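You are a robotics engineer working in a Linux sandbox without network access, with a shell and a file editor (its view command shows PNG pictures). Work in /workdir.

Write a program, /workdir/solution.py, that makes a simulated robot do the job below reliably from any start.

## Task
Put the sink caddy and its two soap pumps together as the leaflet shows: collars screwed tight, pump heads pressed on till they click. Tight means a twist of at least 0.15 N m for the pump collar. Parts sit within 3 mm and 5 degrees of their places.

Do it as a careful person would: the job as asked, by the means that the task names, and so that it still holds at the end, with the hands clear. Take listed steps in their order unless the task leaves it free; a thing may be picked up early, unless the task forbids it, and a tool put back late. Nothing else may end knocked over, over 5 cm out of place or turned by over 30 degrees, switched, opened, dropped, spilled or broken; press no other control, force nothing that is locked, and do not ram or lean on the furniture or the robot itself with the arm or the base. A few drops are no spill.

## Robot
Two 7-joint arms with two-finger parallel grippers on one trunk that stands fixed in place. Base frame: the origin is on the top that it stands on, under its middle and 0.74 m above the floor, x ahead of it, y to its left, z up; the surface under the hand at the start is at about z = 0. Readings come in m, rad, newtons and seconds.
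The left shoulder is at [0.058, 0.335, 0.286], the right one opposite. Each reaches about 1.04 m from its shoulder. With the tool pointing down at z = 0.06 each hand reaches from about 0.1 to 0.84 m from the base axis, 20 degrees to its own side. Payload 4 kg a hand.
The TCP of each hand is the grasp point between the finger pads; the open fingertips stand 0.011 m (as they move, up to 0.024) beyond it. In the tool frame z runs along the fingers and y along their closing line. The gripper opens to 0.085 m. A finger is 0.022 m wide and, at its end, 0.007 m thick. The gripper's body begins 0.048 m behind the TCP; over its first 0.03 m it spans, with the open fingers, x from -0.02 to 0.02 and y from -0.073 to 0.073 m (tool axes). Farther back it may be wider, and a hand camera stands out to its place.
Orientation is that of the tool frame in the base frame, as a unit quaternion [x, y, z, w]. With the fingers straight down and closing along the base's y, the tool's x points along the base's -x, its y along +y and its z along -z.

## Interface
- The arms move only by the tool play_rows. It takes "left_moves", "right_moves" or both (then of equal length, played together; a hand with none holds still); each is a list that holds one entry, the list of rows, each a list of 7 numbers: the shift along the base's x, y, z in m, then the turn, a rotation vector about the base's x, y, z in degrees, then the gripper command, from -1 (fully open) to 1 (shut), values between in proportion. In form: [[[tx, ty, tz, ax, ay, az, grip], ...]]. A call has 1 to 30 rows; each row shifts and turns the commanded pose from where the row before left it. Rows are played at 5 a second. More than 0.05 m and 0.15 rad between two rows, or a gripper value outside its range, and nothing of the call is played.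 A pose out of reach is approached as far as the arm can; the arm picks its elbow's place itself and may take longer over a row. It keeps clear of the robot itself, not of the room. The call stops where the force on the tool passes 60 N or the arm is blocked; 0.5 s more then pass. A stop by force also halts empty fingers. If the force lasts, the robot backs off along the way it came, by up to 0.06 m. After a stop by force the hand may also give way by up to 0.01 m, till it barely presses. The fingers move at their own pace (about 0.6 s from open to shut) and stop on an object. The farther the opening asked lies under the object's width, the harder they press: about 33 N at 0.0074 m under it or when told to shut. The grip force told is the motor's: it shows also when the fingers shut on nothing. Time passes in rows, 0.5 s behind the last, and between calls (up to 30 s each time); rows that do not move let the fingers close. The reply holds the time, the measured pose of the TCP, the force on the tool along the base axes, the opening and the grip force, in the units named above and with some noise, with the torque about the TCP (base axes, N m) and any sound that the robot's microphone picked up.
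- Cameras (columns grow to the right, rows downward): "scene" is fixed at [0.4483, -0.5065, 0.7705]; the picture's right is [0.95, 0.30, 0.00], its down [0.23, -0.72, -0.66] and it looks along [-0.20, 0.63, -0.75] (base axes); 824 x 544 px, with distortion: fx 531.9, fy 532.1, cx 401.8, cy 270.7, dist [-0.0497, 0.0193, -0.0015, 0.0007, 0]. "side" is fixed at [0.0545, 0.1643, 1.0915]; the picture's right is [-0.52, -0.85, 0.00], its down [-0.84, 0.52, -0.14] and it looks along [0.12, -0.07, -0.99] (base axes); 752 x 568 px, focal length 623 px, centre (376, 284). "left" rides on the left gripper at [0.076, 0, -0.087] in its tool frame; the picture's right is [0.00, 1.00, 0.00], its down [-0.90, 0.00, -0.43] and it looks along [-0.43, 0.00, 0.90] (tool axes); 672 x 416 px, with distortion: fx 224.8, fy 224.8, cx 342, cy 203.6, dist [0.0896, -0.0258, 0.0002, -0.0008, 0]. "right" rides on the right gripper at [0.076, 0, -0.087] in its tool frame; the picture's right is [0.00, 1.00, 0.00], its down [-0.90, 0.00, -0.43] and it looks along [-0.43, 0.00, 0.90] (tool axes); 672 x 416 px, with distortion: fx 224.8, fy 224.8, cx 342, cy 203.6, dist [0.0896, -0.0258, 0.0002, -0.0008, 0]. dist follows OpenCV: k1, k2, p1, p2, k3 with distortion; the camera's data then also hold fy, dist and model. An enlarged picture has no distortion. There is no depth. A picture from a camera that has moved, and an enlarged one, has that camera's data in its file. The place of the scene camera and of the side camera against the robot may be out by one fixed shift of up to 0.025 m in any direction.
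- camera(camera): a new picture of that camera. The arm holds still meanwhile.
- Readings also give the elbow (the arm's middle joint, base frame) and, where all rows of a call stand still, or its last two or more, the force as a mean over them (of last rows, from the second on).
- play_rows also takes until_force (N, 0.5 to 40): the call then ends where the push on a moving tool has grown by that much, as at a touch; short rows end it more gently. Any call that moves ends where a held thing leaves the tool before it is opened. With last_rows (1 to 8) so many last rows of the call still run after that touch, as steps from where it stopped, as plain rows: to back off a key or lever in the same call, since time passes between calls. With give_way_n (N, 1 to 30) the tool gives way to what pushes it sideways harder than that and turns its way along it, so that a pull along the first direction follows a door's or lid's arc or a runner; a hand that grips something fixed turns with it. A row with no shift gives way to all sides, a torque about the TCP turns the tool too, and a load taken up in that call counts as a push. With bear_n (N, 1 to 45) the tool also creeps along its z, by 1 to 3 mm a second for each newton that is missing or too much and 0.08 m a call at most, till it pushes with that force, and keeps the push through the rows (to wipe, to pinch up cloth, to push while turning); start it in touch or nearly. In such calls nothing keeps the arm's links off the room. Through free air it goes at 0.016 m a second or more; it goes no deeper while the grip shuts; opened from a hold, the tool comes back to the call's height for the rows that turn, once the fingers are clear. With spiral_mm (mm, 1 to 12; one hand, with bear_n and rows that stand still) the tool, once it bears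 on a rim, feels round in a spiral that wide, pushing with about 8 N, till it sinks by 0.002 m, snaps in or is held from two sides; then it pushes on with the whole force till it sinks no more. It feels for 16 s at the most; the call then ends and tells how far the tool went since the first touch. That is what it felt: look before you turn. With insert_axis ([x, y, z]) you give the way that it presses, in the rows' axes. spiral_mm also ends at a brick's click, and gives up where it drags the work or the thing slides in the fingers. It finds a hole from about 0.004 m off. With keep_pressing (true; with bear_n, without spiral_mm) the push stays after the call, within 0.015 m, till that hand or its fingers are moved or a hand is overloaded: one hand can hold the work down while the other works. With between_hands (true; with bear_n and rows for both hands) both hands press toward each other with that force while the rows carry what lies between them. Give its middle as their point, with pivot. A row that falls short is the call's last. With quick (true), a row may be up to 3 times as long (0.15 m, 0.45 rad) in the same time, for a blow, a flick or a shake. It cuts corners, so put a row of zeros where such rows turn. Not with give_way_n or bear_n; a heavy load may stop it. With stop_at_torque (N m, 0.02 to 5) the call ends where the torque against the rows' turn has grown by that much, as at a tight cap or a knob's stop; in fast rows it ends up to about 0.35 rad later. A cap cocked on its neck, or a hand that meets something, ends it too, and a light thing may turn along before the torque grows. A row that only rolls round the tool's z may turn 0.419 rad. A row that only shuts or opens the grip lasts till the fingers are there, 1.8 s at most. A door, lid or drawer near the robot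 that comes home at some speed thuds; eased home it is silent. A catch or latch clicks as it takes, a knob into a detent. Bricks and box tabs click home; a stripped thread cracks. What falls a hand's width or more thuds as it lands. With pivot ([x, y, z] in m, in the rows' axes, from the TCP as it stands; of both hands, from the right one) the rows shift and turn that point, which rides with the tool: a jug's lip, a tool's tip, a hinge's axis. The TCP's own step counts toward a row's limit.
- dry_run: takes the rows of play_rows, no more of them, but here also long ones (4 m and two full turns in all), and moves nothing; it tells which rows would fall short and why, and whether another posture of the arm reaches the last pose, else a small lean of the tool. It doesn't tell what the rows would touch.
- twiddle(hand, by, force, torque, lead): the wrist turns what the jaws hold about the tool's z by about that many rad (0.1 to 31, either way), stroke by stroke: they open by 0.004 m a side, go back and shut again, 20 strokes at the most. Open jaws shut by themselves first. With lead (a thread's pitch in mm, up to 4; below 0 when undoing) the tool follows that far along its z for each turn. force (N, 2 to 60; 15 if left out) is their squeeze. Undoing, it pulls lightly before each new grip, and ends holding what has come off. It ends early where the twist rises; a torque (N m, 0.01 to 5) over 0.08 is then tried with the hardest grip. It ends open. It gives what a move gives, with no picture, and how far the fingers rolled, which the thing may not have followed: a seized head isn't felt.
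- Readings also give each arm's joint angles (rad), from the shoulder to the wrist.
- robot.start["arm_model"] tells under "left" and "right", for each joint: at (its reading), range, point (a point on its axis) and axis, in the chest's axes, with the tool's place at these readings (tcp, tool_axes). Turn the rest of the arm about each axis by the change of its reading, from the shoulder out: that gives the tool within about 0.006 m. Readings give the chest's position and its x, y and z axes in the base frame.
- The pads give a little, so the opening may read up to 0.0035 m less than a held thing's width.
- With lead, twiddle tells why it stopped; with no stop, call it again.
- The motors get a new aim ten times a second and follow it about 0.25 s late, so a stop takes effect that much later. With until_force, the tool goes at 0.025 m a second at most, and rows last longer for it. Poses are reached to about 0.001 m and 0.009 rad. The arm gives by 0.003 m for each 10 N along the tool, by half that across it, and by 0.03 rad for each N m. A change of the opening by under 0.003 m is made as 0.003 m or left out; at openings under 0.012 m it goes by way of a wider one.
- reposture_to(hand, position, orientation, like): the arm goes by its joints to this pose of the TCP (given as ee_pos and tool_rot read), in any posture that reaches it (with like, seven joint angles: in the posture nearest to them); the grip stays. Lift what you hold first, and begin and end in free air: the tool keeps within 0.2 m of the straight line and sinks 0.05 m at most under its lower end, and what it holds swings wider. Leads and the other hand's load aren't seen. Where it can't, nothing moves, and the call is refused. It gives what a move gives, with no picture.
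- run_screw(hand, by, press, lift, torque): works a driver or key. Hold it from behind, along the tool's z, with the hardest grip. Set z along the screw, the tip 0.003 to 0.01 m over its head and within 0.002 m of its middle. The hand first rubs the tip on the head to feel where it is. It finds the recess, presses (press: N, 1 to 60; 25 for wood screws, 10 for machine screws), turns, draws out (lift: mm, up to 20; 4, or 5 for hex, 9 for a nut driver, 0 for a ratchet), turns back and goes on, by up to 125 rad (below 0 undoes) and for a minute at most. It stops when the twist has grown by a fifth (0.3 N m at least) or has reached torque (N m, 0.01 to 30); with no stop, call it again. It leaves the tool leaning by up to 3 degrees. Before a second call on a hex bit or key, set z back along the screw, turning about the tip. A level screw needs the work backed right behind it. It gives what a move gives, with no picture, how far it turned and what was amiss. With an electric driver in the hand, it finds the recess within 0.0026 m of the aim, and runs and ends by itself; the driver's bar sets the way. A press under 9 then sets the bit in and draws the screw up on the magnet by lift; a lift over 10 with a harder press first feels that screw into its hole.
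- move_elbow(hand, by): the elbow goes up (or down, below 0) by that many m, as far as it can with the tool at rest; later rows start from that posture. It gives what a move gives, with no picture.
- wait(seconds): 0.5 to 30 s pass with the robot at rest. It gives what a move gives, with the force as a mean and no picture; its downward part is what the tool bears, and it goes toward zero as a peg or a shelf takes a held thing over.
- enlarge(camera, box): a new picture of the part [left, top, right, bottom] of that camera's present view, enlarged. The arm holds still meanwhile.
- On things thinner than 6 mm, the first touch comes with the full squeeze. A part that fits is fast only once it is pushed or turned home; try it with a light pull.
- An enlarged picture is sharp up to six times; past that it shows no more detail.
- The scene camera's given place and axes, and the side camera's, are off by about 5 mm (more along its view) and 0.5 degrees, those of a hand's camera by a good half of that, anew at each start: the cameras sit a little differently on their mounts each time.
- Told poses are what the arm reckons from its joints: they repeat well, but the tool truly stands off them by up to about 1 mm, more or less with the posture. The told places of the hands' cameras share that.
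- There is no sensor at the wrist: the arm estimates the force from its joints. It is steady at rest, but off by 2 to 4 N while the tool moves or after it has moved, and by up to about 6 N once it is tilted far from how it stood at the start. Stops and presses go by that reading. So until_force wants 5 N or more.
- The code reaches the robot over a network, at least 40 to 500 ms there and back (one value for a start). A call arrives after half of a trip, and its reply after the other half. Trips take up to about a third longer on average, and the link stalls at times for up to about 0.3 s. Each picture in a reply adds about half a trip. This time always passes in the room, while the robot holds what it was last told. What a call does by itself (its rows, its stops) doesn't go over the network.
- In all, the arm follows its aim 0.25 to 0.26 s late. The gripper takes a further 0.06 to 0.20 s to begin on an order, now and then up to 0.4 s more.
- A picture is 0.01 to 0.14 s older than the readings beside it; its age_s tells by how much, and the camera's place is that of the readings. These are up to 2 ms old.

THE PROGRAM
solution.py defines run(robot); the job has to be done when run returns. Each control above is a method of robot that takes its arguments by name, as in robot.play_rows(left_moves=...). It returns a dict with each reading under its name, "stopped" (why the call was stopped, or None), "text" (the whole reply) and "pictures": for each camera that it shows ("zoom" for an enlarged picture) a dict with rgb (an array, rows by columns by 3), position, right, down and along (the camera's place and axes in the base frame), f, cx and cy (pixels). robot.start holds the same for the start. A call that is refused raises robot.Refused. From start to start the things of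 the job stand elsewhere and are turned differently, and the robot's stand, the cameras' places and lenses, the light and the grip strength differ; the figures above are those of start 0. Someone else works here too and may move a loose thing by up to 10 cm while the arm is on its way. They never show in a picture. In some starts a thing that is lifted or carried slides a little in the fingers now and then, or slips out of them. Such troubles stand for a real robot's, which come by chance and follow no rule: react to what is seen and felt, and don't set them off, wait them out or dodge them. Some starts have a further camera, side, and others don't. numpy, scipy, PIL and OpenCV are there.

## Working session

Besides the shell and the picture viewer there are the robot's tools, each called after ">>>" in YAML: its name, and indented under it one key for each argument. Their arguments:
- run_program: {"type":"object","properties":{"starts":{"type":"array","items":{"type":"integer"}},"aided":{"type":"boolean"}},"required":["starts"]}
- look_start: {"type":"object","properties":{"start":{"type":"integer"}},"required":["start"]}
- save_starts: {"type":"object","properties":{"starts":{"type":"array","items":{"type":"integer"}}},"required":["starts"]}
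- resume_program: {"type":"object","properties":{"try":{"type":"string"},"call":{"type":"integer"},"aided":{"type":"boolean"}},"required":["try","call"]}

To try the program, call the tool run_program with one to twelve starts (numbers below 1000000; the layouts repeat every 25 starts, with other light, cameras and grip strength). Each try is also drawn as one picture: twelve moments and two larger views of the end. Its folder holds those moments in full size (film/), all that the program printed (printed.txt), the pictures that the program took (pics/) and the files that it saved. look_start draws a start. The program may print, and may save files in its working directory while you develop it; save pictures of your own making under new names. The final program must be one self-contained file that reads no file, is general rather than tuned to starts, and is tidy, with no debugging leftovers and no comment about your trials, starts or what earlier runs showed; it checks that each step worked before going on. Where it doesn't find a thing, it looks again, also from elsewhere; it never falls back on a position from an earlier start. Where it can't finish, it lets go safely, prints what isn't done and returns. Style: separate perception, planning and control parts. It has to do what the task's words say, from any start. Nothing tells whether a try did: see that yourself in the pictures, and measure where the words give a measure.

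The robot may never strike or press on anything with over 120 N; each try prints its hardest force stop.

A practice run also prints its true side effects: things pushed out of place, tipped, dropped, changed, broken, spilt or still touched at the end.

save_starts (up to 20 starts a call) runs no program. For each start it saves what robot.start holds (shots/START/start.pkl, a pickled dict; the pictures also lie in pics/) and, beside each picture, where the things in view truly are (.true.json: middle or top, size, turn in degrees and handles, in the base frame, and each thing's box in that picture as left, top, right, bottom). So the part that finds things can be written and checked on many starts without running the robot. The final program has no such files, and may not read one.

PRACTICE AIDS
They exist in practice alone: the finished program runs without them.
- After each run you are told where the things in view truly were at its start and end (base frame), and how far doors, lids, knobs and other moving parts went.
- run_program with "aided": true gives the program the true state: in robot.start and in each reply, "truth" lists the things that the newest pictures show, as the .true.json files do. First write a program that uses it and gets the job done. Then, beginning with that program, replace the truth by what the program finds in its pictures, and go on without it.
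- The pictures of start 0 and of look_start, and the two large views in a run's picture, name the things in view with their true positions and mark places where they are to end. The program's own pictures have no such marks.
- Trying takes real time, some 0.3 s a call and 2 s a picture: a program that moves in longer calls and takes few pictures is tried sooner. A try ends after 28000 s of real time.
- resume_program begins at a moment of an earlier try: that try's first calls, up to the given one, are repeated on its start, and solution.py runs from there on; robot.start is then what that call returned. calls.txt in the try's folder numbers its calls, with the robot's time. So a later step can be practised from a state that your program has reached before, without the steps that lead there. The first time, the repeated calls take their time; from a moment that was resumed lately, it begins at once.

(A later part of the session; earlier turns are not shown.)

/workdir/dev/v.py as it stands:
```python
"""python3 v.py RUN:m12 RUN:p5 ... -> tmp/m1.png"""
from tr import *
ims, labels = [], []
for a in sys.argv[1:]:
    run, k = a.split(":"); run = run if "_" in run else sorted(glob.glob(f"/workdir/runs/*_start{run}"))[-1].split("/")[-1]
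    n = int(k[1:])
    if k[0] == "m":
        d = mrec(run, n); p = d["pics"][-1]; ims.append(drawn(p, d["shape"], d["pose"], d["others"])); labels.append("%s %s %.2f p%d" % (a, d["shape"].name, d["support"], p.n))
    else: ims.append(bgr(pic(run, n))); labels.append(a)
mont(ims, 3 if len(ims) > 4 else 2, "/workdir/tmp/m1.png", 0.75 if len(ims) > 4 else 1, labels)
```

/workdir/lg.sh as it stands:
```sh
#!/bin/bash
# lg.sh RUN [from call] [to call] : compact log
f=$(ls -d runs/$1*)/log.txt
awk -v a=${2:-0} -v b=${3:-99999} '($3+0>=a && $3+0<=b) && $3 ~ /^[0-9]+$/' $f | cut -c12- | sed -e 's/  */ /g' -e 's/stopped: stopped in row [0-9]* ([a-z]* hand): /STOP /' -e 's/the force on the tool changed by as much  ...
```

```bash
cd /workdir && cat src/50_eyes.py src/30_world.py
```

```text
# ======================================================================================
# Perception: taking pictures and telling what they show
# ======================================================================================

class Eyes:
    """Takes pictures with the hand cameras and marks where the robot itself is in the way."""

    def __init__(self, robot, arms, world):
        self.robot, self.arms, self.world = robot, arms, world
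        pictures = robot.start["pictures"]
        self.lenses = {arm: Picture(pictures[arm.side]) for arm in arms}
        self.told_mounts = {arm: arm.pose.inverse() @ self.lenses[arm].camera for arm in arms}
        self.mounts = dict(self.told_mounts)
        self.tones = {arm: Scan(self.develop(pictures[arm.side], arm)).usual for arm in arms}
        self.calibrated = set()
        for name in sorted(set(pictures) - {arm.side for arm in arms}):
            world.room.add(Scan(self.develop(pictures[name])), exact=False)

    def calibrate(self, arm):
        """Finds how the camera really sits on the hand, from the pads of the open fingers."""
        pictures = [self.close(arm, arm.pose.apply(PAD_EDGES * [1, side, 1]), 0.012, masked=False) for side in (-1, 1)]
        belief = Belief(arm.pose, arm.pose @ Pose(self.mounts[arm].p), [0.003] * 3, [0.35] * 3)
        match = best_match(BRUSH, belief, pictures, tolerance=0.0007, outline=PadOutline)
        if match.support > 0.65:
            self.mounts[arm] = match.pose.inverse() @ arm.pose @ self.mounts[arm]
            self.calibrated.add(arm)

    def robot_solids(self, viewer=None):
        """Corner points of convex solids that together cover the robot and what it holds."""
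        balls = [(np.add(MAST[0], s * np.subtract(MAST[1], MAST[0])), MAST[2] + 0.01) for s in np.linspace(0, 1, 30)]
        solids = [solid.corners() for solid in TRUNK.solids]
        for arm in self.arms:
            shoulder, own = arm.kinematics.shoulder, arm is viewer
            balls += [(shoulder * [1, 1, s], LINK_RADIUS + 0.008) for s in np.linspace(0.1, 1, 8)] + [(shoulder, 0.08)]
            centres, radii, _ = Planner.body(arm, arm.joints[None], arm.opening, tool=arm.pose)
            balls += [(c, r + (0.001 if own else 0.008)) for c, r in zip(centres[0], radii)
                      if not own or r > 0.05 or (r < 0.021 and (c - arm.pose.p) @ arm.pose.R[:, 0] < 0.02)]
            if arm.held:
                solids += [padded(arm.carried.apply(hull), 0.002) for hull in arm.held.shape.hulls]
        return solids + [padded(centre, radius) for centre, radius in balls]

    def develop(self, data, arm=None, masked=True):
        """Makes a picture of a camera's data. A hand camera's axes tell the hand's turn finer than the arm does."""
        picture = Picture(data)
        if arm:
            arm.pose = Pose(arm.pose.p, picture.camera.R @ self.told_mounts[arm].R.T)
            picture.camera = arm.pose @ self.mounts[arm]
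        if masked:
            picture.hidden = grown(picture.covered_by(self.robot_solids(arm)), 2)
        return picture

    def scan(self, arm):
        """A wide picture, sorted by colour, which also goes into the map of the room."""
        scan = Scan(self.develop(self.robot.camera(camera=arm.side)["pictures"][arm.side], arm), self.tones[arm])
        self.world.room.add(scan)
        return scan

    def where(self, arm, points, tool=None):
        """Pixels of points in the wide picture that the hand's camera would take from this tool pose."""
        return self.lenses[arm].project(points, (tool or arm.pose) @ self.mounts[arm])

    def close(self, arm, points, margin=0.01, masked=True):
        """An enlarged picture that takes in these points with a margin in metres, or None if out of view."""
        arm.steady()
        lens = self.lenses[arm]
        pixels = self.where(arm, padded(points, margin))
        pixels = pixels[pixels[:, 0] > -9e3]
        if not len(pixels) or not lens.inside(pixels.mean(0), 4):
            return None
        low, high = np.maximum(pixels.min(0), 0), np.minimum(pixels.max(0), lens.size)
        half = lens.size / 2 * np.clip(((high - low) / lens.size).max(), 1 / 7, 1)
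        middle = np.clip((low + high) / 2, half, lens.size - half)
        box = np.rint(np.r_[middle - half, middle + half]).astype(int).tolist()
        return self.develop(self.robot.enlarge(camera=arm.side, box=box)["pictures"]["zoom"], arm, masked)


class Inspector:
    """Tells from pictures what lies where, and keeps the world up to date."""

    SURE = 0.5
    SEEN = 0.3
    LEAN = {BARREL: 1.0, PLUNGER: 2.0, COLLAR: 1.0, HEAD: 1.0, BRUSH: 1.0}

    def __init__(self, eyes, world):
        self.eyes, self.world = eyes, world
        self.rejected, self.phantoms = [], []

    def begin_anew(self):
        """Gives all sightings a new chance, but those that were once believed and then given up."""
        self.rejected = list(self.phantoms)

    def give_up(self, part):
        """Stops believing that a part is where it was taken to be. What it sits in is doubted first."""
        sighting = Sighting(part.shape, part.pose)
        if part.carrier and not any(sighting.is_like(phantom) for phantom in self.phantoms):
            self.world.lose(part.carriers[-1])
        else:
            self.world.detach(part)
        self.phantoms.append(sighting)

    def neighbours(self, point, besides=()):
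        """The parts that may hide something at this point."""
        return [part for part in self.world.placed
                if part not in besides and np.linalg.norm(part.middle - point) < part.shape.extent + 0.12]

    def spots_in(self, picture, spacing):
        """Points of the table that a picture shows steeply enough."""
        steps = np.arange(-0.55, 0.55, spacing)
        spots = np.stack(np.meshgrid(steps, steps, [0]), -1).reshape(-1, 3) + picture.camera.p * [1, 1, 0]
        spots = spots[(unit(picture.camera.p - spots)[:, 2] > 0.6) & picture.inside(picture.project(spots))]
        return spots[self.world.room.at(grown(self.world.room.table, -2), spots)]

    def worth_a_look(self, sighting):
        refusals = sum(sighting.is_like(earlier) for earlier in self.rejected)
        return refusals < 2 and self.world.robot_distance(sighting.middle) > 0

    def verdict(self, match, scan, picture, others, sure=SURE, tinted=0.15):
        """The pose that a fit gives, if a wide and a close picture leave no doubt that it shows the part."""
        shape, pose = match.shape, match.pose
        if (match.support < sure or tinted_share(scan, match) < tinted or is_double(picture, shape, pose, others)
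                or shape is SPRING and not shows_coils(picture, pose)):
            return None
        return pose @ Pose(2 * shape.middle, FINGERS_DOWN) if is_upended(picture, shape, pose) else pose

    def bear_out(self, arm, scan, sighting, in_view, rests=(), **leeway):
        """The exact pose of a sighted part if so much of it is in view and a closer look shows that it is one."""
        shape, others = sighting.shape, self.neighbours(sighting.middle)
        if not self.worth_a_look(sighting):
            return None
        if Outline(shape, sighting.pose, scan.picture, others).share_in_view < in_view:
            return None
        picture = self.eyes.close(arm, sighting.pose.apply(shape.corners), 0.03 if shape is HEAD else 0.02)
        if not picture:
            return None
        tolerance = max(0.0012, shape.extent / 40)
        match = best_match(shape, Belief.resting(shape, sighting.pose, **leeway), [picture], others, tolerance)
        for pose in rivals(shape, match.pose, rests) if match.support > 0.4 else ():
            rival = best_match(shape, Belief.resting(shape, pose, 0.005), [picture], others, 0.0016, tries=1)
            match = max(match, rival, key=credit)
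        pose = self.verdict(match, scan, picture, others)
        if pose and match.lines.share_in_view > 0.9 * in_view:
            return pose
        self.rejected.append(sighting)
        return None

    def look_into(self, arm, scan, part, seat, carrier):
        """Looks whether a lost part has dropped into a seat."""
        pose = self.bear_out(arm, scan, Sighting(part.shape, seat), 0.12, slack=0.002, lean=1.5, height=0.003)
        if pose:
            self.world.settle(part, pose, carrier)

    def identify(self, arm, scan, parts, fallen):
        """Gives like parts the poses that a wide picture suggests and a closer look bears out."""
        shape = self.world.with_riders(parts[0])
        rests = shape.rests if fallen else shape.rests[:1]
        spots = self.spots_in(scan.picture, 0.004 if shape.extent < 0.06 else 0.007)
        enough = len(self.rejected) + len(rests) + 2
        found = [sighting for rest in rests for sighting in sightings(scan, shape, rest, spots)]
        for sighting in sorted(found, key=lambda sighting: -sighting.score):
            taken = any(part.distance(sighting.middle) < 0.004 for part in self.world.placed)
            if parts and len(self.rejected) < enough and not taken:
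                pose = self.bear_out(arm, scan, sighting, 0.6, rests, slack=max(0.005, shape.extent / 14))
                if pose:
                    self.world.settle(parts.pop(), pose)

    def look_for(self, arm, scan, parts, fallen):
        """Looks in a wide picture for these parts, standing or also `fallen` over."""
        for shape in dict.fromkeys(part.shape for part in parts):
            self.identify(arm, scan, [part for part in parts if part.shape is shape], fallen)

    def look_for_leaning(self, arm, scan, part):
        """Looks for a lost part that has come to rest against or on top of something."""
        shape, others = part.shape, self.world.placed
        patches = stray_patches(scan, shape, others)
        for spot in stray_spots(scan.picture, patches, part)[:3]:
            picture = self.eyes.close(arm, spot, 1.3 * shape.extent + 0.035)
            if not picture:
                continue
            match = leaning_match(picture, masked_but_for(picture, scan.picture, patches), shape, spot, others)
            pose = match and self.verdict(match, scan, picture, others, sure=0.56, tinted=0.5)
            if pose and self.worth_a_look(Sighting(shape, pose)):
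                return self.world.settle(part, pose, leaning=True)

    def measure(self, part, pictures, slack=0.003, height=0.001, least=SEEN):
        """Fits a part near where it is believed to be. Tells whether the last picture shows it there,
        and gives None if that picture cannot tell."""
        others = self.neighbours(part.middle, [part])
        if not pictures[-1] or Outline(part.shape, part.pose, pictures[-1], others).crisp.sum() < 15:
            return None
        if part.leaning:
            belief, tolerance = Belief.loose(part.shape, part.pose, 0.003), 0.002
        else:
            lean = self.LEAN.get(part.shape, 0.2) if part.carrier else 0.2
            belief, tolerance = Belief.resting(part.shape, part.pose, slack, lean, height), 0.001
        match = best_match(part.shape, belief, [picture for picture in pictures if picture], others, tolerance)
        if match.supports.get(pictures[-1], 0) < least + 0.15 and any(pictures[:-1]):
            alone = best_match(part.shape, belief, pictures[-1:], others, tolerance)
            match = alone if alone.support > match.supports.get(pictures[-1], 0) + 0.12 else match
        if match.supports.get(pictures[-1], 0) < least or is_upended(pictures[-1], part.shape, match.pose):
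            return False
        self.world.move(part, match.pose)
        return True

    def measure_held(self, arm):
        """Finds how the held part sits between the fingers, where it may have slid or swung."""
        picture = self.eyes.close(arm, arm.pose.apply(arm.load), 0.012, masked=False)
        shape, pose = arm.held.shape, arm.carried
        tip, y = fingertip(arm.span), arm.span / 2 - 0.0005
        pads = [Block((-0.011, y, tip - 0.04), (0.011, y + 0.02, tip)).hull() * [1, side, 1] for side in (-1, 1)]
        picture.hidden = picture.covered_by([arm.pose.apply(pad) for pad in pads])
        grip, sideways = arm.pose @ Pose(pad_centre(arm.span)), 0.0005 + 0.004 * abs(arm.pose.R[2, 0])
        swing = 3.0 if shape is HEAD else 0.5
        firm = best_match(shape, Belief(pose, grip, [0.0004, 0.0002, 0.0006], [0.2, 0.4, 0.5]), [picture], tries=1)
        slid = best_match(shape, Belief(pose, grip, [sideways, 0.0002, 0.0045], [0.2, 2.0, swing]), [picture])
        match = slid if slid.support > firm.support + 0.05 else firm
        for angle in np.radians(np.arange(-100, 101, 10)) if match.support < 0.55 else ():
            swung = grip @ Pose(R=turn([0, 1, 0], angle)) @ grip.inverse() @ pose
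            belief = Belief(swung, grip, [0.003, 0.0002, 0.004], [0.2, 4, swing])
            rival = best_match(shape, belief, [picture], tolerance=0.0015, tries=1)
            match = rival if rival.support > max(match.support + 0.05, self.SURE) else match
        if match.support > self.SEEN:
            arm.in_hand = arm.pose.inverse() @ match.pose


# ======================================================================================
# What is known of the room
# ======================================================================================

class Part:
    """One thing, on the table or in its `carrier`. While it is not `known`, `pose` is where it last was."""

    def __init__(self, shape, pose=None, carrier=None):
        self.shape, self.carrier = shape, carrier
        self.pose, self.known, self.leaning = pose or Pose(), pose is not None, False

    @property
    def middle(self):
        return self.pose.apply(self.shape.middle)

    @property
    def top(self):
        return self.pose.apply(UP * self.shape.height)

    @property
    def corners(self):
        return self.pose.apply(self.shape.corners)

    @property
    def carriers(self):
        """What it sits in, what that sits in, and so on down to the table."""
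        return [self.carrier, *self.carrier.carriers] if self.carrier else []

    @property
    def exposed(self):
        """Its corners that stand out of its carriers."""
        corners = self.corners
        for carrier in self.carriers:
            corners = corners[carrier.distance(corners) > -0.001]
        return corners

    def distance(self, points):
        return self.shape.distance((points - self.pose.p) @ self.pose.R)


class World:
    """The parts, the robot's fixed body and a map of whatever else stands around."""

    def __init__(self, shoulders, room, parts=()):
        self.shoulders, self.room, self.parts = shoulders, room, list(parts)

    def of_shape(self, shape):
        return [part for part in self.parts if part.shape is shape]

    @property
    def placed(self):
        return [part for part in self.parts if part.known]

    def family(self, part):
        """A part and all that it carries."""
        return [part, *(rider for rider in self.parts if part in rider.carriers)]

    def move(self, part, pose):
        """Notes that a part, with all that it carries, is at this pose."""
        change = pose @ part.pose.inverse()
        for member in self.family(part):
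            member.pose, member.known = pose if member is part else change @ member.pose, True

    def settle(self, part, pose, carrier=None, leaning=False):
        """Notes that a part has come to rest: on the table, in a carrier, or `leaning` on something."""
        part.carrier, part.leaning = carrier, leaning
        self.move(part, pose)

    def lose(self, part):
        for member in self.family(part):
            member.known = False

    def detach(self, part):
        """Notes that a part has left its carrier for an unknown place."""
        part.carrier = None
        self.lose(part)

    def with_riders(self, part):
        """The shape of a part together with all that it carries."""
        members = [(member.shape, part.pose.inverse() @ member.pose) for member in self.family(part)]
        return Group(members, repeats=1) if len(members) > 1 else part.shape

    def robot_distance(self, points):
        distances = [TRUNK.distance(points), rod_distance(points, *MAST[:2]) - MAST[2]]
        for shoulder in self.shoulders:
            distances.append(rod_distance(points, shoulder * [1, 1, 0], shoulder) - LINK_RADIUS)
            distances.append(np.linalg.norm(points - shoulder, axis=-1) - 0.075)
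        return np.minimum.reduce(distances)

    def part_distance(self, points, ignore=(), within=0.1):
        """Distance to the nearest part; exact where it is under `within`."""
        nearest = np.full(points.shape[:-1], within)
        low = np.flatnonzero(points[..., 2] < 0.2 + within)
        flat, near_table = nearest.reshape(-1), points.reshape(-1, 3)[low]
        for part in self.placed:
            if part in ignore:
                continue
            offset = near_table - part.middle
            close = np.einsum("ij,ij->i", offset, offset) < (part.shape.extent + within) ** 2
            flat[low[close]] = np.minimum(flat[low[close]], part.distance(near_table[close]))
        return nearest

    def distance(self, points, ignore=()):
        """Distance to the nearest obstacle other than the table, less a margin for what is known roughly."""
        return np.minimum.reduce([self.part_distance(points, ignore), self.robot_distance(points) - 0.006,
                                  self.room.distance(points) - 0.004])
```

```bash
cd /workdir && cat dev/drop.py; cat lq.sh; W=230 ./lq.sh 027_start101 | grep -n -i -E "setback|drop|cup|brush" | head -80
```

```text
# ---- dev: let parts fall at random moments, to practise the recoveries
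DROP = dict(rng=None, plan=set(), count=None, step=None, n=0)
@wrapped(Handling, "grip")
def _(old, self, part):
    old(self, part); step = DROP["step"]; rng = DROP["rng"]; DROP["count"] = None
    if step in DROP["plan"] and part.shape is step.shape and not step.part:
        DROP["count"] = int(rng.integers(2, 7) if rng.random() < 0.45 else rng.integers(6, 24))
@wrapped(Arm, "play")
def _(old, self, rows, **k):
    moving = np.abs(np.array(rows)[:, :6]).max() > 1e-6
    if DROP["count"] is None or not self.held or k or not moving: return old(self, rows, **k)
    if DROP["count"] > len(rows): DROP["count"] -= len(rows); return old(self, rows, **k)
    n = DROP["count"] - 1; DROP["count"] = None; DROP["plan"].discard(DROP["step"]); shape = self.held.shape
    wide = self.command_for(self.opening + 0.012); spin = DROP["rng"].normal(size=3) * 2
    old(self, rows[:n] + [[*r[:3], *np.clip(np.add(r[3:6], spin), -4.5, 4.5), wide] for r in rows[n:n + 2]] + [[0] * 6 + [wide]] * 3)
    log("DROP", shape.name, self.carried.p); T.wait(seconds=2)
    seen = {}
    for cam in ("scene", self.side):
        T.camera(camera=cam); seen.update({t["name"]: t for t in T.truth if NAMES.get(t["name"]) is shape})
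    for t in seen.values(): log("   TRUTH", t["name"], np.array(t["centre"]), t.get("tilt"))
    return old(self, [[0] * 6 + [1]])
@wrapped(Job, "perform")
def _(old, self, step):
    DROP["step"] = step; return old(self, step)
def carry_out(self):
    self.PATIENCE = 5; rng = DROP["rng"] = np.random.default_rng(int(self.robot.start["pictures"]["scene"]["rgb"].sum()) + SEED)
    DROP["plan"] = {self.steps[i] for i in rng.choice(14, DROPS, replace=False, p=np.array(WEIGHTS) / sum(WEIGHTS))}
    self.explore()
    while not all(s.done for s in self.steps):
        try: self.persist(self.next_step)
        except Trouble as e:
            step = next(s for s in self.steps if not s.done); log("FAILED", step.name); _print("FAILED", step.name); DROP["count"] = None
            for action in (self.hands.withdraw, self.put_aside, self.hands.withdraw):
                with contextlib.suppress(Trouble): action()
            if self.holder: raise
            root = (step.below + [step])[1]
            for s in self.steps:
                if not s.done and root in s.below + [s]: s.done, s.part = True, None
            for p in self.lost:
                if p.shape in (CADDY, STAND): raise
                self.world.parts.remove(p)
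        except Exception: log(traceback.format_exc()); _print("CRASH, see log"); raise
Job.carry_out = carry_out
SEED, DROPS, WEIGHTS = 2, 4, [0.6, 0.6, 1, 1, 1, 1, 1, 1, 1, 1, 1.3, 1.3, 1.2, 1.5]
#!/bin/bash
# quiet log: no weak bear_out lines, no routes
W=${W:-140} ./lg.sh "$@" | awk '!/route |HEARD|SHUT/ { if ($0 ~ /bear_out/) { match($0, /\[.[0-9.]+/); s = substr($0, RSTART + 2, RLENGTH - 2); if (s + 0 <= 0.5 || $1 == last) next; last = $1 } print }'
1: 2 0 m001 calibrate brush sup ['0.93', '0.83'] change 1.6 -0.9 -3.2 0.1 -0.2 0.1 
4: 25 0 m034 calibrate brush sup ['0.94', '0.93'] change 1.6 -0.8 2.0 -0.1 -0.0 0.2 
22: 69 69 m074 bear_out cup sup ['0.85'] change -1.5 -3.8 -0.6 0.0 0.1 -0.0 err 0.6 -1.3 -0.6 yaw 0.0 tilt 0.1/0
52: 125 172 DROP amber bottle [ 0.3951 -0.5012 0.0421]
54: 129 177 PRINT Setback: the amber bottle slipped out of the right hand.
128: 311 451 DROP plunger [ 0.3719 -0.5226 0.1774]
130: 315 456 PRINT Setback: the plunger slipped out of the right hand.
153: 370 539 DROP plunger [ 0.2148 -0.3688 0.0651]
155: 374 544 PRINT Setback: the plunger slipped out of the left hand.
217: 542 872 DROP collar [ 0.3049 -0.238 0.0619]
219: 546 877 PRINT Setback: the collar slipped out of the right hand.
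228: 564 914 PRINT Setback: the collar is not where it was.
300: 749 1268 STEP cup rss 341 MB
301: 750 1282 dock get cup left [ 0.0235 -0.2233 -0.0006] tilt -30 cost 1.4
302: 757 1299 m232 measure cup sup ['0.87'] change -0.8 -1.6 0.9 -0.1 0.0 0.0 err -0.5 -2.8 0.3 yaw 0.0 tilt 0.2/0
303: 760 1303 m233 measure cup sup ['0.88', '0.82'] change 0.1 0.0 0.4 -0.0 0.1 0.0 err -0.4 -2.7 0.7 yaw 0.0 tilt 0.3/0
304: 765 1312 grip cup 0.0515
305: 767 1315 dock put cup left [ 0.29 -0.11 0. ] tilt -30 cost 1.0
306: 771 1320 m234 measure_held cup sup ['0.82'] change -0.0 0.1 0.1 -0.1 -0.0 0.2 err 0.3 -2.0 1.5 yaw 0.0 tilt 0.5/0
307: 771 1320 m235 measure_held cup sup ['0.72'] change -1.1 -0.1 2.3 0.0 0.5 -0.1 err -0.9 -3.4 0.1 yaw 0.0 tilt 0.4/0
309: 777 1332 dock get cup right [ 0.29 -0.11 0. ] tilt 0 cost 0.9
310: 784 1351 m236 measure cup sup ['0.91'] change -0.1 3.1 -0.2 0.0 -0.1 0.0 err -0.1 1.1 -0.2 yaw 0.0 tilt 0.1/0
311: 787 1354 m237 measure cup sup ['0.90', '0.82'] change -0.1 -0.0 -0.0 -0.0 0.0 0.0 err -0.1 1.1 -0.2 yaw 0.0 tilt 0.1/0
312: 792 1363 grip cup 0.0511
313: 794 1366 dock put cup right [ 0.3803 -0.43 0.022 ] tilt 0 cost 2.2
316: 803 1376 m240 measure_held cup sup ['0.79'] change -0.2 0.1 -0.6 -0.1 -0.6 -0.0 err 0.2 0.3 0.2 yaw 0.0 tilt 0.3/1
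317: 803 1376 m241 measure_held cup sup ['0.81'] change -0.5 0.1 -0.5 -0.0 -0.2 -0.0 err 0.3 0.5 0.1 yaw 0.0 tilt 0.1/1
319: 811 1387 m242 measure cup sup ['0.85'] change -0.2 -0.3 -0.0 -0.1 -0.1 0.0 err 0.4 -0.2 0.3 yaw 0.0 tilt 0.1/0
320: 812 1388 confirm cup [-0.1859 -0.2866 -0.0204] yaw 0.0
321: 812 1388 STEP brush rss 341 MB
322: 813 1402 dock get brush left [ 0.1483 -0.2516 -0.0004] tilt -30 cost 1.3
323: 821 1421 m243 measure brush sup ['0.67'] change 2.1 -0.3 -0.1 0.0 -0.1 -0.0 err -0.5 -2.6 -0.4 yaw 0.0 tilt 0.0/0
324: 824 1425 m244 measure brush sup ['0.70', '0.65'] change -0.0 -0.1 -0.0 -0.1 0.1 0.0 err -0.5 -2.6 -0.5 yaw 0.0 tilt 0.2/0
325: 829 1433 grip brush 0.0324
326: 831 1436 dock put brush left [ 0.35 -0.14 0. ] tilt -30 cost 1.0
327: 834 1440 m245 measure_held brush sup ['0.25'] change 0.0 0.0 -0.2 0.0 0.0 -0.1 err 0.3 -2.0 -5.0 yaw 0.0 tilt 0.0/0
328: 834 1440 m246 measure_held brush sup ['0.66'] change -2.2 -0.0 -3.8 0.0 -0.8 -0.1 err 0.2 -2.6 -0.8 yaw 0.0 tilt 0.8/0
329: 835 1442 PRINT Setback: the brush slipped out of the left hand.
331: 842 1450 m248 bear_out brush sup ['0.67'] change -1.9 3.3 -0.2 -0.1 -0.0 -0.0 err 0.7 -2.3 -0.2 yaw 0.0 tilt 0.1/0
333: 842 1450 STEP brush rss 343 MB
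334: 843 1455 dock get brush right [ 0.3527 -0.1494 -0.0002] tilt 0 cost 0.6
335: 850 1472 m249 measure brush sup ['0.60'] change 2.8 -1.2 -0.3 -0.0 -0.1 0.0 err 0.7 0.7 -0.4 yaw 0.0 tilt 0.0/0
336: 853 1476 m250 measure brush sup ['0.61', '0.61'] change 0.1 -0.0 -0.1 -0.0 -0.0 0.0 err 0.6 0.7 -0.5 yaw 0.0 tilt 0.0/0
337: 858 1484 grip brush 0.0324
338: 860 1486 dock put brush right [ 0.3804 -0.4301 0.0099] tilt 0 cost 1.3
339: 866 1494 m251 measure cup sup ['0.83'] change 0.0 0.0 -0.1 -0.0 0.1 0.0 err 0.4 -0.2 0.1 yaw 0.0 tilt 0.2/0
340: 869 1497 m252 measure cup sup ['0.89', '0.82'] change 0.1 0.1 -0.2 0.1 -0.0 0.0 err 0.3 -0.2 -0.1 yaw 0.0 tilt 0.2/0
341: 870 1497 m253 measure_held brush sup ['0.42'] change -0.2 -0.1 -0.2 0.1 -0.3 0.0 err 0.6 0.6 -0.2 yaw 0.0 tilt 0.3/1
342: 870 1497 m254 measure_held brush sup ['0.45'] change -0.0 -0.1 -0.3 0.1 -0.7 0.0 err 0.6 0.6 -0.0 yaw 0.0 tilt 0.7/1
343: 870 1497 m255 measure_held brush sup ['0.30'] change -0.6 0.0 -4.2 0.0 2.1 -0.0 err 11.3 24.1 34.5 yaw 0.0 tilt 97.9/1
344: 870 1497 m256 measure_held brush sup ['0.42'] change -0.4 0.0 -4.1 0.0 1.1 0.1 err 11.4 24.3 30.2 yaw 0.0 tilt 88.8/1
345: 870 1497 m257 measure_held brush sup ['0.31'] change -0.9 -0.0 -1.9 0.0 -1.7 0.0 err 11.6 24.5 24.7 yaw 0.0 tilt 81.7/1
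346: 870 1497 m258 measure_held brush sup ['0.27'] change -1.6 0.1 -0.1 0.0 1.8 0.2 err 11.2 23.8 16.8 yaw 0.0 tilt 68.2/1
347: 870 1497 m259 measure_held brush sup ['0.20'] change 1.2 -0.0 1.2 -0.0 3.4 -0.1 err 9.0 19.1 10.8 yaw 0.0 tilt 56.6/1
348: 870 1497 m260 measure_held brush sup ['0.46'] change 0.2 -0.0 4.0 0.0 6.0 0.1 err 8.0 16.7 3.4 yaw 0.0 tilt 43.9/1
349: 870 1497 m261 measure_held brush sup ['0.61'] change -1.6 0.0 0.6 0.0 3.2 0.2 err 7.6 16.0 4.6 yaw 0.0 tilt 36.8/1
350: 870 1497 m262 measure_held brush sup ['0.46'] change -1.0 0.0 0.5 -0.0 -0.2 -0.0 err 6.3 13.3 3.0 yaw 0.0 tilt 30.2/1
351: 870 1497 m263 measure_held brush sup ['0.28'] change 7.1 -0.0 1.8 0.0 3.3 0.0 err 0.5 0.8 -0.8 yaw 0.0 tilt 16.7/1
352: 870 1497 m264 measure_held brush sup ['0.58'] change 0.9 -0.1 -1.1 0.1 7.9 0.1 err 0.5 0.3 0.8 yaw 0.0 tilt 2.1/1
353: 870 1497 m265 measure_held brush sup ['0.50'] change 0.2 -0.1 -0.5 0.1 -1.2 0.0 err 0.6 0.5 0.2 yaw 0.0 tilt 1.1/1
354: 870 1497 m266 measure_held brush sup ['0.43'] change -0.2 -0.1 -0.2 0.1 -10.5 -0.1 err 0.6 0.6 -0.2 yaw 0.0 tilt 0.5/1
355: 870 1497 m267 measure_held brush sup ['0.33'] change -6.5 0.0 5.9 -0.0 -2.6 0.0 err -0.4 -1.0 -5.2 yaw 0.0 tilt 17.5/1
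356: 870 1497 m268 measure_held brush sup ['0.26'] change -3.9 -0.0 2.1 0.0 -4.4 -0.1 err -2.9 -6.6 -0.1 yaw 0.0 tilt 25.7/1
357: 870 1497 m269 measure_held brush sup ['0.22'] change 2.1 -0.0 -1.3 -0.0 -2.8 0.0 err -7.3 -16.2 6.0 yaw 0.0 tilt 37.2/1
358: 870 1497 m270 measure_held brush sup ['0.17'] change -2.6 0.0 2.6 -0.0 -2.4 0.1 err -6.9 -15.1 5.3 yaw 0.0 tilt 47.6/1
359: 870 1497 m271 measure_held brush sup ['0.21'] change -1.4 -0.0 -2.0 -0.0 -0.3 0.2 err -8.9 -19.3 14.4 yaw 0.0 tilt 59.8/1
360: 870 1497 m272 measure_held brush sup ['0.26'] change -1.5 -0.0 -0.0 0.0 2.2 -0.1 err -9.8 -21.5 17.6 yaw 0.0 tilt 72.3/1
361: 870 1497 m273 measure_held brush sup ['0.29'] change -0.9 -0.0 -0.1 0.0 -1.4 -0.0 err -10.4 -22.8 20.5 yaw 0.0 tilt 78.7/1
362: 870 1497 m274 measure_held brush sup ['0.37'] change 2.8 0.1 -3.7 -0.0 -2.7 0.2 err -12.4 -26.6 28.1 yaw 0.0 tilt 87.3/1
363: 870 1497 m275 measure_held brush sup ['0.23'] change -0.0 0.0 -1.6 -0.0 -0.8 -0.0 err -11.0 -23.8 31.5 yaw 0.0 tilt 99.3/1
364: 870 1497 PRINT Setback: the brush has swung in the fingers.
365: 871 1500 STEP brush rss 343 MB
366: 871 1500 dock put brush right [ 0.3802 -0.4301 0.0095] tilt 37 cost 4.9
367: 876 1507 m276 measure cup sup ['0.16'] change -4.7 3.4 0.3 -0.0 -0.0 0.0 err -1.7 -5.6 0.2 yaw 0.0 tilt 0.2/0
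368: 876 1507 PRINT Setback: the cup is not where it was.
373: 882 1515 STEP brush rss 348 MB
374: 882 1515 dock put brush right [ 0.38 -0.4303 0.0095] tilt 37 cost 6.5
375: 887 1523 m278 measure cup sup ['0.18'] change 6.6 2.8 0.2 -0.0 0.0 0.0 err -5.6 -4.7 0.1 yaw 0.0 tilt 0.1/0
376: 887 1523 PRINT Setback: the cup is not where it was.
381: 915 1554 verdict cup sup 0.49 tint 0.88 REJECTED
```

```bash
cd /workdir/dev && python3 v.py 101:m254 101:m261 101:m264 101:m246 101:m276 101:m278 && cd .. && W=200 ./lq.sh 027_start101 876 2000 | grep -v measure_held | head -60
```

```text
 876 1507 m276 measure cup sup ['0.16'] change -4.7 3.4 0.3 -0.0 -0.0 0.0 err -1.7 -5.6 0.2 yaw 0.0 tilt 0.2/0
 876 1507 PRINT Setback: the cup is not where it was.
 878 1508 scan p186 right [ 0.3878 -0.4284 0.2156]
 880 1512 scan p187 right [ 0.4175 -0.46 0.3403]
 882 1515 m277 bear_out caddy sup ['0.64'] change 1.2 -1.6 0.3 -0.0 -0.0 1.0 
 882 1515 carved 18 (array([1., 0., 0.]), np.float64(0.6900000000000002))
 882 1515 STEP brush rss 348 MB
 882 1515 dock put brush right [ 0.38 -0.4303 0.0095] tilt 37 cost 6.5
 887 1523 m278 measure cup sup ['0.18'] change 6.6 2.8 0.2 -0.0 0.0 0.0 err -5.6 -4.7 0.1 yaw 0.0 tilt 0.1/0
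 887 1523 PRINT Setback: the cup is not where it was.
 889 1525 scan p190 right [ 0.3878 -0.429 0.2152]
 897 1532 scan p196 right [ 0.4169 -0.4596 0.341 ]
 905 1541 scan p202 right [ 0.4173 -0.4604 0.3396]
 913 1550 scan p208 right [ 0.4165 -0.4601 0.3398]
 915 1554 verdict cup sup 0.49 tint 0.88 REJECTED
 921 1560 scan p214 right [ 0.4172 -0.4597 0.3394]
 929 1569 scan p220 right [ 0.1255 -0.7044 0.3397]
 938 1583 scan p226 right [ 0.3509 -0.086 0.3396]
 946 1591 scan p232 right [ 0.2492 -0.0004 0.3401]
 948 1595 m347 bear_out cup sup ['0.55'] change -0.8 -0.1 0.0 -0.0 0.0 4.5 err 96.6 419.1 -5.8 yaw 0.0 tilt 90.0/0
 948 1595 carved 26 (array([1., 0., 0.]), np.float64(0.6900000000000002))
 948 1595 STEP cup rss 348 MB
 948 1595 dock put brush right [ 0.32 -0.08 0. ] tilt 37 cost 1.1
 953 1606 STOP touch {'until_force': 6.0} [ 0.3159 -0.0756 0.0749] F [1.6, 4.4, -1.7]
 956 1611 PRINT Setback: no hand can get at the cup.
 956 1611 FAILED cup
 959 1622 PRINT All steps are done.
 959 1622 END
```

View /workdir/tmp/m1.png

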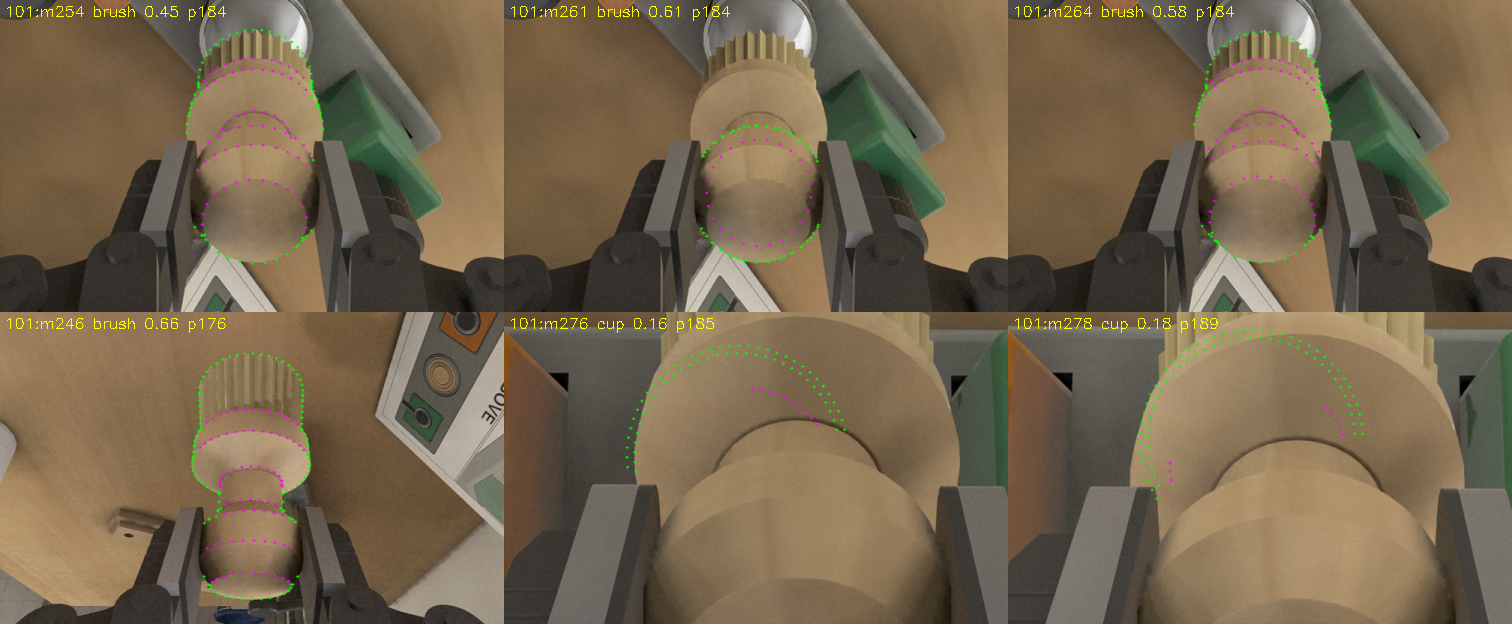

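```bash
cd /workdir && cat src/45_matching.py
```

```text
# ======================================================================================
# Perception: matching shapes to pictures
# ======================================================================================

SIGHT_STEPS = np.cumsum(np.geomspace(0.0005, 0.004, 64))


class Outline:
    """The lines of a shape that a camera sees when the shape stands at `pose`, in the shape's own frame.

    `crisp` marks the lines that show in any light: the borders of each colour and the rims of hollows.
    `inward` is the side of each border on which its colour lies, and 0 for the other lines.
    `weights` make crisp points count less where they crowd together in the picture.
    """

    def __init__(self, shape, pose, picture, others=()):
        eye = pose.inverse().apply(picture.camera.p)
        density = picture.pixels_per_metre(pose.apply(shape.middle))
        spacing, names = max(shape.extent / 16, 4 / density), sorted(set(shape.colours))
        lines = [(*line, names.index(colour)) for solid, colour in zip(shape.solids, shape.colours)
                 for line in solid.lines(eye, spacing)]
        lines += [(*line, -1) for hollow in shape.hollows for line in hollow.lines(eye, spacing, hollow=True)]
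        table = np.concatenate([np.c_[p, np.broadcast_to([*rest], (len(p), 2)), np.broadcast_to(along, p.shape)]
                                for p, along, *rest in lines])
        table = table[np.unique(table[:, :3].round(5), axis=0, return_index=True)[1]]
        pixels = picture.project(pose.apply(table[:, :3]))
        in_view = picture.inside(pixels, 3) & ~picture.lookup(picture.hidden, pixels)
        table = table[(table[:, 3] > 0) & in_view]
        rays = table[:, None, :3] + unit(eye - table[:, :3])[:, None] * SIGHT_STEPS[:, None]
        blocked = shape.contains(rays).any(1)
        facing = max(1, np.sum(~blocked))
        for other in others:
            blocked[~blocked] = other.shape.contains((other.pose.inverse() @ pose).apply(rays[~blocked]), 0.001).any(1)
        self.share_in_view = in_view.mean() * np.sum(~blocked) / facing
        table = table[~blocked]
        self.points, crispness, colour, self.tangents = table[:, :3], table[:, 3], table[:, 4], table[:, 5:]
        pixels, normals = self.in_picture(pose, picture)
        reach, self.inward = normals * (1.5 + 0.0012 * density), np.zeros(len(pixels))
        for index, name in enumerate(names):
            region = picture.silhouette(shape, pose, [name])
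            sides = picture.lookup(region, pixels + reach).astype(int) - picture.lookup(region, pixels - reach)
            self.inward[colour == index] = sides[colour == index]
        self.crisp = (self.inward != 0) | (crispness > 1)
        apart = spatial.distance.cdist(pixels[self.crisp], pixels[self.crisp]) / (spacing * density)
        weights = 1 / np.exp(-apart ** 2).sum(1)
        self.weights = weights * len(weights) / max(weights.sum(), 1)

    def in_picture(self, pose, picture):
        """Each point's pixel and the normal of its line there."""
        pixels = picture.project(pose.apply(self.points))
        along = unit(picture.project(pose.apply(self.points + 1e-4 * self.tangents)) - pixels)
        return pixels, along[:, ::-1] * [1, -1]


class PadOutline(Outline):
    """The edges of the two finger pads of the open hand, in the tool frame."""

    def __init__(self, shape, pose, picture, others=()):
        ends = np.concatenate([PAD_EDGES, PAD_EDGES * [1, -1, 1]])
        table = np.array([[*(a + share * (b - a)), *unit(b - a)]
                          for a, b in ends for share in stations(np.linalg.norm(b - a), 0.0012)])
        table = table[picture.inside(picture.project(pose.apply(table[:, :3])), 3)]
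        self.points, self.tangents = table[:, :3], table[:, 3:]
        self.crisp, self.inward, self.weights = np.ones(len(table), bool), np.zeros(len(table)), 1.0


def clarity_of(across, along, brightness):
    """How much a change of colour across a line, against that along it, looks like an edge, from 0 to 1."""
    contrast = (across / (1.2 + 0.012 * brightness)) ** 2
    return contrast / (1 + contrast) * across ** 2 / (across ** 2 + 4 * along ** 2 + 1e-6)


@functools.lru_cache(maxsize=3)
def edge_maps(picture, tolerance):
    """For eight directions, how clear an edge lies within so many pixels of each pixel."""
    dx, dy = (cv2.Sobel(picture.smooth, -1, k, 1 - k, scale=1 / 8) for k in (1, 0))
    xx, xy, yy = (cv2.blur((a * b).sum(-1), (2, 2), anchor=(0, 0)) for a, b in ((dx, dx), (dx, dy), (dy, dy)))
    brightness, maps = picture.smooth.mean(-1), []
    for angle in np.arange(8) * math.pi / 8:
        across = np.maximum(xx * math.cos(angle) ** 2 + xy * math.sin(2 * angle) + yy * math.sin(angle) ** 2, 0)
        along = np.maximum(xx + yy - across, 0)
        clarity = clarity_of(np.sqrt(across), np.sqrt(along), 2 * brightness) * ~picture.hidden
        maps.append(cv2.GaussianBlur(cv2.dilate(clarity, disc(max(1, tolerance - 1))), (0, 0), tolerance / 2))
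    return np.pad(np.array(maps)[:, 1:-1, 1:-1], ((0, 0), (1, 1), (1, 1)))


def edges_met(picture, pixels, normals, tolerance):
    """How clear an edge with the given normal lies within so many pixels of each pixel."""
    bins = np.rint(np.arctan2(normals[:, 1], normals[:, 0]) * 8 / math.pi).astype(int) % 8
    x, y = (np.clip(pixels[..., k] + 0.5, 0, picture.size[k] - 1).astype(int) for k in (0, 1))
    return edge_maps(picture, tolerance)[bins, y, x]


def edge_scores(picture, lines, pose, R, p, tolerance):
    """How well the outline, taken at `pose`, meets edges when it is put at each of the poses (R, p)."""
    normals = lines.in_picture(pose, picture)[1][lines.crisp]
    tolerance = int(np.clip(tolerance * picture.pixels_per_metre(pose.p), 1, 12) + 0.5)
    scores = np.zeros(len(p))
    for rows in np.array_split(np.arange(len(p)), 1 + len(p) // 1500):
        pixels = picture.project(lines.points[lines.crisp] @ R[rows].transpose(0, 2, 1) + p[rows, None])
        scores[rows] = edges_met(picture, pixels, normals, tolerance).sum(1) / (len(normals) + 3)
    return scores


def nearest_edges(picture, pixels, normals, window):
    """How far along each normal the likeliest edge lies, and how clear it is, from 0 to 1."""
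    step = max(0.7, window / 10)
    offsets = np.arange(-math.ceil(window / step) - 2, math.ceil(window / step) + 3) * step
    grid = pixels[:, None, None] + normals[:, None, None] * offsets[:, None] \
        + (normals[:, ::-1] * [1, -1])[:, None, None] * np.linspace(-3, 3, 4)[:, None, None]
    strips = cv2.remap(picture.smooth, grid.reshape(len(pixels), -1, 2).astype(np.float32), None, cv2.INTER_LINEAR,
                       borderMode=cv2.BORDER_REPLICATE).reshape(len(pixels), 4, -1, 3)
    profile = strips.mean(1)
    across = np.linalg.norm(profile[:, 2:] - profile[:, :-2], axis=-1) / (2 * step)
    along = np.linalg.norm(strips[:, 2:].mean(1) - strips[:, :2].mean(1), axis=-1)[:, 1:-1] / 4
    clarity = clarity_of(across, along, profile[:, 1:-1].mean(-1))
    peaks = (across[:, 1:-1] >= across[:, :-2]) & (across[:, 1:-1] > across[:, 2:])
    merit = peaks * (clarity * across ** 0.25)[:, 1:-1] * np.exp(-(offsets[2:-2] / window) ** 2)
    rows, best = np.arange(len(pixels)), merit.argmax(1) + 1
    before, at, after = (across[rows, best + k] for k in (-1, 0, 1))
    between = np.clip((before - after) / np.minimum(2 * (before + after - 2 * at), -1e-6), -0.5, 0.5)
    return offsets[best + 1] + between * step, clarity[rows, best] * (merit.max(1) > 0)


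def ripples_within(picture, corners, fine, coarse):
    """How the brightness ripples, between two sizes, within the outline of some corners; None if that is hidden."""
    density, light = picture.pixels_per_metre(corners.mean(0)), np.log(picture.smooth.mean(-1) + 10)
    inside = grown(picture.covered_by([corners]), -1 - int(0.0012 * density))
    ripples = np.abs(np.subtract(*(cv2.GaussianBlur(light, (0, 0), size * density) for size in (fine, coarse))))
    shown = inside & ~picture.hidden
    return ripples[shown] if shown.sum() > 0.7 * inside.sum() else None


def shows_coils(picture, pose):
    """Whether what has the outline of a spring is one: it ripples all over, and from the side in even stripes."""
    if abs(pose.R[2, 2]) > 0.9:
        ripples = ripples_within(picture, pose.apply(SPRING.hulls[0]), 0.0003, 0.0015)
        return ripples is not None and np.median(ripples) > 0.036
    eye, heights = pose.inverse().apply(picture.camera.p), np.arange(0.003, 0.0226, 0.00025)
    lines = [0.0055 * heading(bearing_of(eye) + side) + np.outer(heights, UP) for side in (-0.4, 0, 0.4)]
    light = np.log(picture.lookup(picture.smooth.mean(-1), picture.project(pose.apply(np.array(lines)))) + 10)
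    window = np.hanning(len(heights)) / np.hanning(len(heights)).sum()
    waves = np.exp(2j * math.pi * heights[:, None] / np.linspace(0.0022, 0.0027, 6))
    stripes = np.abs((light - light.mean(1, keepdims=True)) * window @ waves).mean(0).max()
    return stripes > max(0.05, 0.29 * light.std(1).mean())


def cup_is_upright(picture, top):
    """A cup's inside is less smooth than its bottom."""
    ripples = ripples_within(picture, top + Drum(0, 0.001, 0.0215).hull(), 0.0004, 0.0012)
    return None if ripples is None else ripples.mean() > 0.004


def collar_is_upright(picture, top):
    """A collar's top is a flat ring that is brighter than both the rim and, unless it is on a pump, the hole."""
    levels = []
    for radii in ((1, 2, 3), (7.5, 9, 10.5), (14.8, 15.5)):
        pixels = picture.project(top + np.concatenate([Drum(0, 1, r / 1000).ring(COLLAR.turns(), 0) for r in radii]))
        pixels = pixels[picture.lookup(~picture.hidden, pixels)]
        if len(pixels) < 30 or top[2] > 0.1:
            return None
        levels.append(np.median(np.log(picture.lookup(picture.smooth.mean(-1), pixels) + 4)))
    return np.dot(levels, [-1, 1.5, -0.5]) > 0.25


def is_upended(picture, shape, pose):
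    """Whether a standing part that has the same outline both ways up is the other way up than this pose has it."""
    test = {CUP: cup_is_upright, COLLAR: collar_is_upright}.get(shape)
    verdict = test(picture, pose.apply(shape.middle) + shape.middle) if test and abs(pose.R[2, 2]) > 0.9 else None
    return verdict is not None and verdict != (pose.R[2, 2] > 0)


class Belief:
    """Where a part is expected, and how far it may be off: `shift` along and `spin` about the axes of `frame`."""

    def __init__(self, pose, frame, shift, spin):
        self.pose, self.frame, self.spread = pose, frame, np.r_[shift, np.radians(spin)] + 1e-6

    @classmethod
    def resting(cls, shape, pose, slack, lean=0.2, height=0.001):
        """For a part that stands or lies, and whose outline may be off by `slack`."""
        axis = pose.R[:, 2]
        frame = upright(pose.apply(shape.middle), bearing_of(axis))
        swing = math.degrees(1.5 * slack / np.linalg.norm((shape.corners - shape.middle) @ pose.R[:2].T, axis=1).max())
        if abs(axis[2]) > 0.9:
            return cls(pose, frame, [slack, slack, height], [lean, lean, swing * bool(shape.repeats)])
        return cls(pose, frame, [slack, slack, height], [4 * (shape is HEAD), 1.5, swing])

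    @classmethod
    def loose(cls, shape, pose, slack):
        """For a part that leans on something, and may be off by `slack` in any way."""
        spin = math.degrees(2 * slack / shape.extent)
        return cls(pose, pose @ Pose(shape.middle), [slack] * 3, [spin, spin, spin * bool(shape.repeats)])

    def moved(self, change):
        """The pose after a change (shift, rotation vector) within the frame."""
        motion = Pose(change[:3], Rotation.from_rotvec(change[3:]).as_matrix())
        return self.frame @ motion @ self.frame.inverse() @ self.pose

    def spread_of_poses(self, shift_step, spin_step):
        """Changes at even steps over all that is likely, with the poses (R, p) that they give."""
        steps = np.repeat([shift_step, spin_step], 3)
        counts = np.floor(2.5 * self.spread / steps + 0.3)
        changes = np.stack(np.meshgrid(*(np.arange(-n, n + 1) for n in counts)), -1).reshape(-1, 6) * steps
        changes = changes[np.sum((changes / self.spread) ** 2, 1) < 9]
        turns, local = Rotation.from_rotvec(changes[:, 3:]).as_matrix(), self.frame.inverse() @ self.pose
        return changes, self.frame.R @ turns @ local.R, self.frame.apply(turns @ local.p + changes[:, :3])


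class Match:
    """A shape fitted to the edges in some pictures. `support` is the share of its crisp lines that show,
    with an allowance for a lying spring, whose outline is broken up by its turns."""

    def __init__(self, shape, belief, pictures, others=(), window=0.002, change=np.zeros(6), outline=Outline):
        self.shape, self.change, self.support, self.swell = shape, np.array(change, float), 0.0, 0.0
        self.pose, self.supports = belief.moved(self.change), {}
        for stage, share in enumerate((1, 0.7, 0.5, 0.35, 0.25, 0.2)):
            if stage % 3 == 0:
                self.views = [(picture, outline(shape, self.pose, picture, others)) for picture in pictures]
                self.views = [(picture, lines) for picture, lines in self.views if len(lines.points) > 8]
            if not self.views:
                return
            self.improve(belief, window * share)
        at_best = 0.7 if shape is SPRING and abs(self.pose.R[2, 2]) < 0.9 else 1.0
        shown = {picture: self.agreement(picture, lines) / at_best for picture, lines in self.views}
        self.supports = {picture: lines.sum() / (len(lines) + 3) for picture, lines in shown.items()}
        self.support = sum(lines.sum() for lines in shown.values()) / (sum(map(len, shown.values())) + 3)

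    @property
    def lines(self):
        return self.views[-1][1]

    def improve(self, belief, window):
        """One robust least-squares step; a seventh unknown lets all borders swell or shrink alike."""
        nudged = [belief.moved(self.change + 1e-5 * axis) for axis in np.eye(6)]
        slopes, misses, weights, scales = [], [], [], []
        for picture, lines in self.views:
            pixels, normals = lines.in_picture(self.pose, picture)
            density = picture.pixels_per_metre(self.pose.apply(lines.points.mean(0)))
            reach, swelling = max(2.0, window * density), -lines.inward * density
            miss, clarity = nearest_edges(picture, pixels + normals * swelling[:, None] * self.swell, normals, reach)
            moves = np.stack([picture.project(pose.apply(lines.points)) - pixels for pose in nudged], 1)
            slopes.append(np.c_[np.sum(moves * normals[:, None], -1) / 1e-5, swelling])
            misses.append(miss)
            weights.append(clarity * np.where(lines.crisp, 1, 0.3) * 25 / len(miss) / (0.3 + reach / 10) ** 2)
            scales.append(np.full(len(miss), reach / 3))
        slopes, misses, weights, scales = map(np.concatenate, (slopes, misses, weights, scales))
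        prior, state, step = np.diag(np.r_[belief.spread, 0.0001] ** -2.0), np.r_[self.change, self.swell], np.zeros(7)
        for _ in range(5):
            weighted = slopes.T * (weights / (1 + ((misses - slopes @ step) / scales) ** 2) ** 2)
            step = np.linalg.solve(weighted @ slopes + prior, weighted @ misses - prior @ state)
        self.change, self.swell = (state + step)[:6], np.clip((state + step)[6], -0.0003, 0.0003)
        self.pose = belief.moved(self.change)

    def agreement(self, picture, lines):
        """How well each crisp point of the outline lies on an edge."""
        pixels, normals = lines.in_picture(self.pose, picture)
        density = picture.pixels_per_metre(self.pose.apply(lines.points.mean(0)))
        tolerance, swelling = 0.8 + 0.0002 * density, -lines.inward * density * self.swell
        miss, clarity = nearest_edges(picture, pixels + normals * swelling[:, None], normals, 2 * tolerance)
        return (clarity * np.exp(-(miss / tolerance) ** 4))[lines.crisp] * lines.weights


def best_match(shape, belief, pictures, others=(), tolerance=0.001, outline=Outline, tries=4):
    """The best fit of the shape among the poses that the belief allows."""
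    changes, R, p = belief.spread_of_poses(1.2 * tolerance, 1.5 * tolerance / shape.extent)
    scores = -0.01 * np.sum((changes / belief.spread) ** 2, 1)
    for picture in pictures:
        lines = outline(shape, belief.pose, picture, others)
        scores += edge_scores(picture, lines, belief.pose, R, p, tolerance) / len(pictures)
    matches = []
    for _ in range(tries):
        best = scores.argmax()
        if matches and scores[best] < 0.75 * top:
            break
        top = top if matches else scores[best]
        matches.append(Match(shape, belief, pictures, others, 1.5 * tolerance, changes[best], outline))
        apart = np.linalg.norm((changes - changes[best]) * np.repeat([1, shape.extent], 3), axis=1)
        scores[apart < 3 * tolerance] = -1
    return max(matches, key=lambda match: match.support - 0.01 * np.sum((match.change / belief.spread) ** 2))
```

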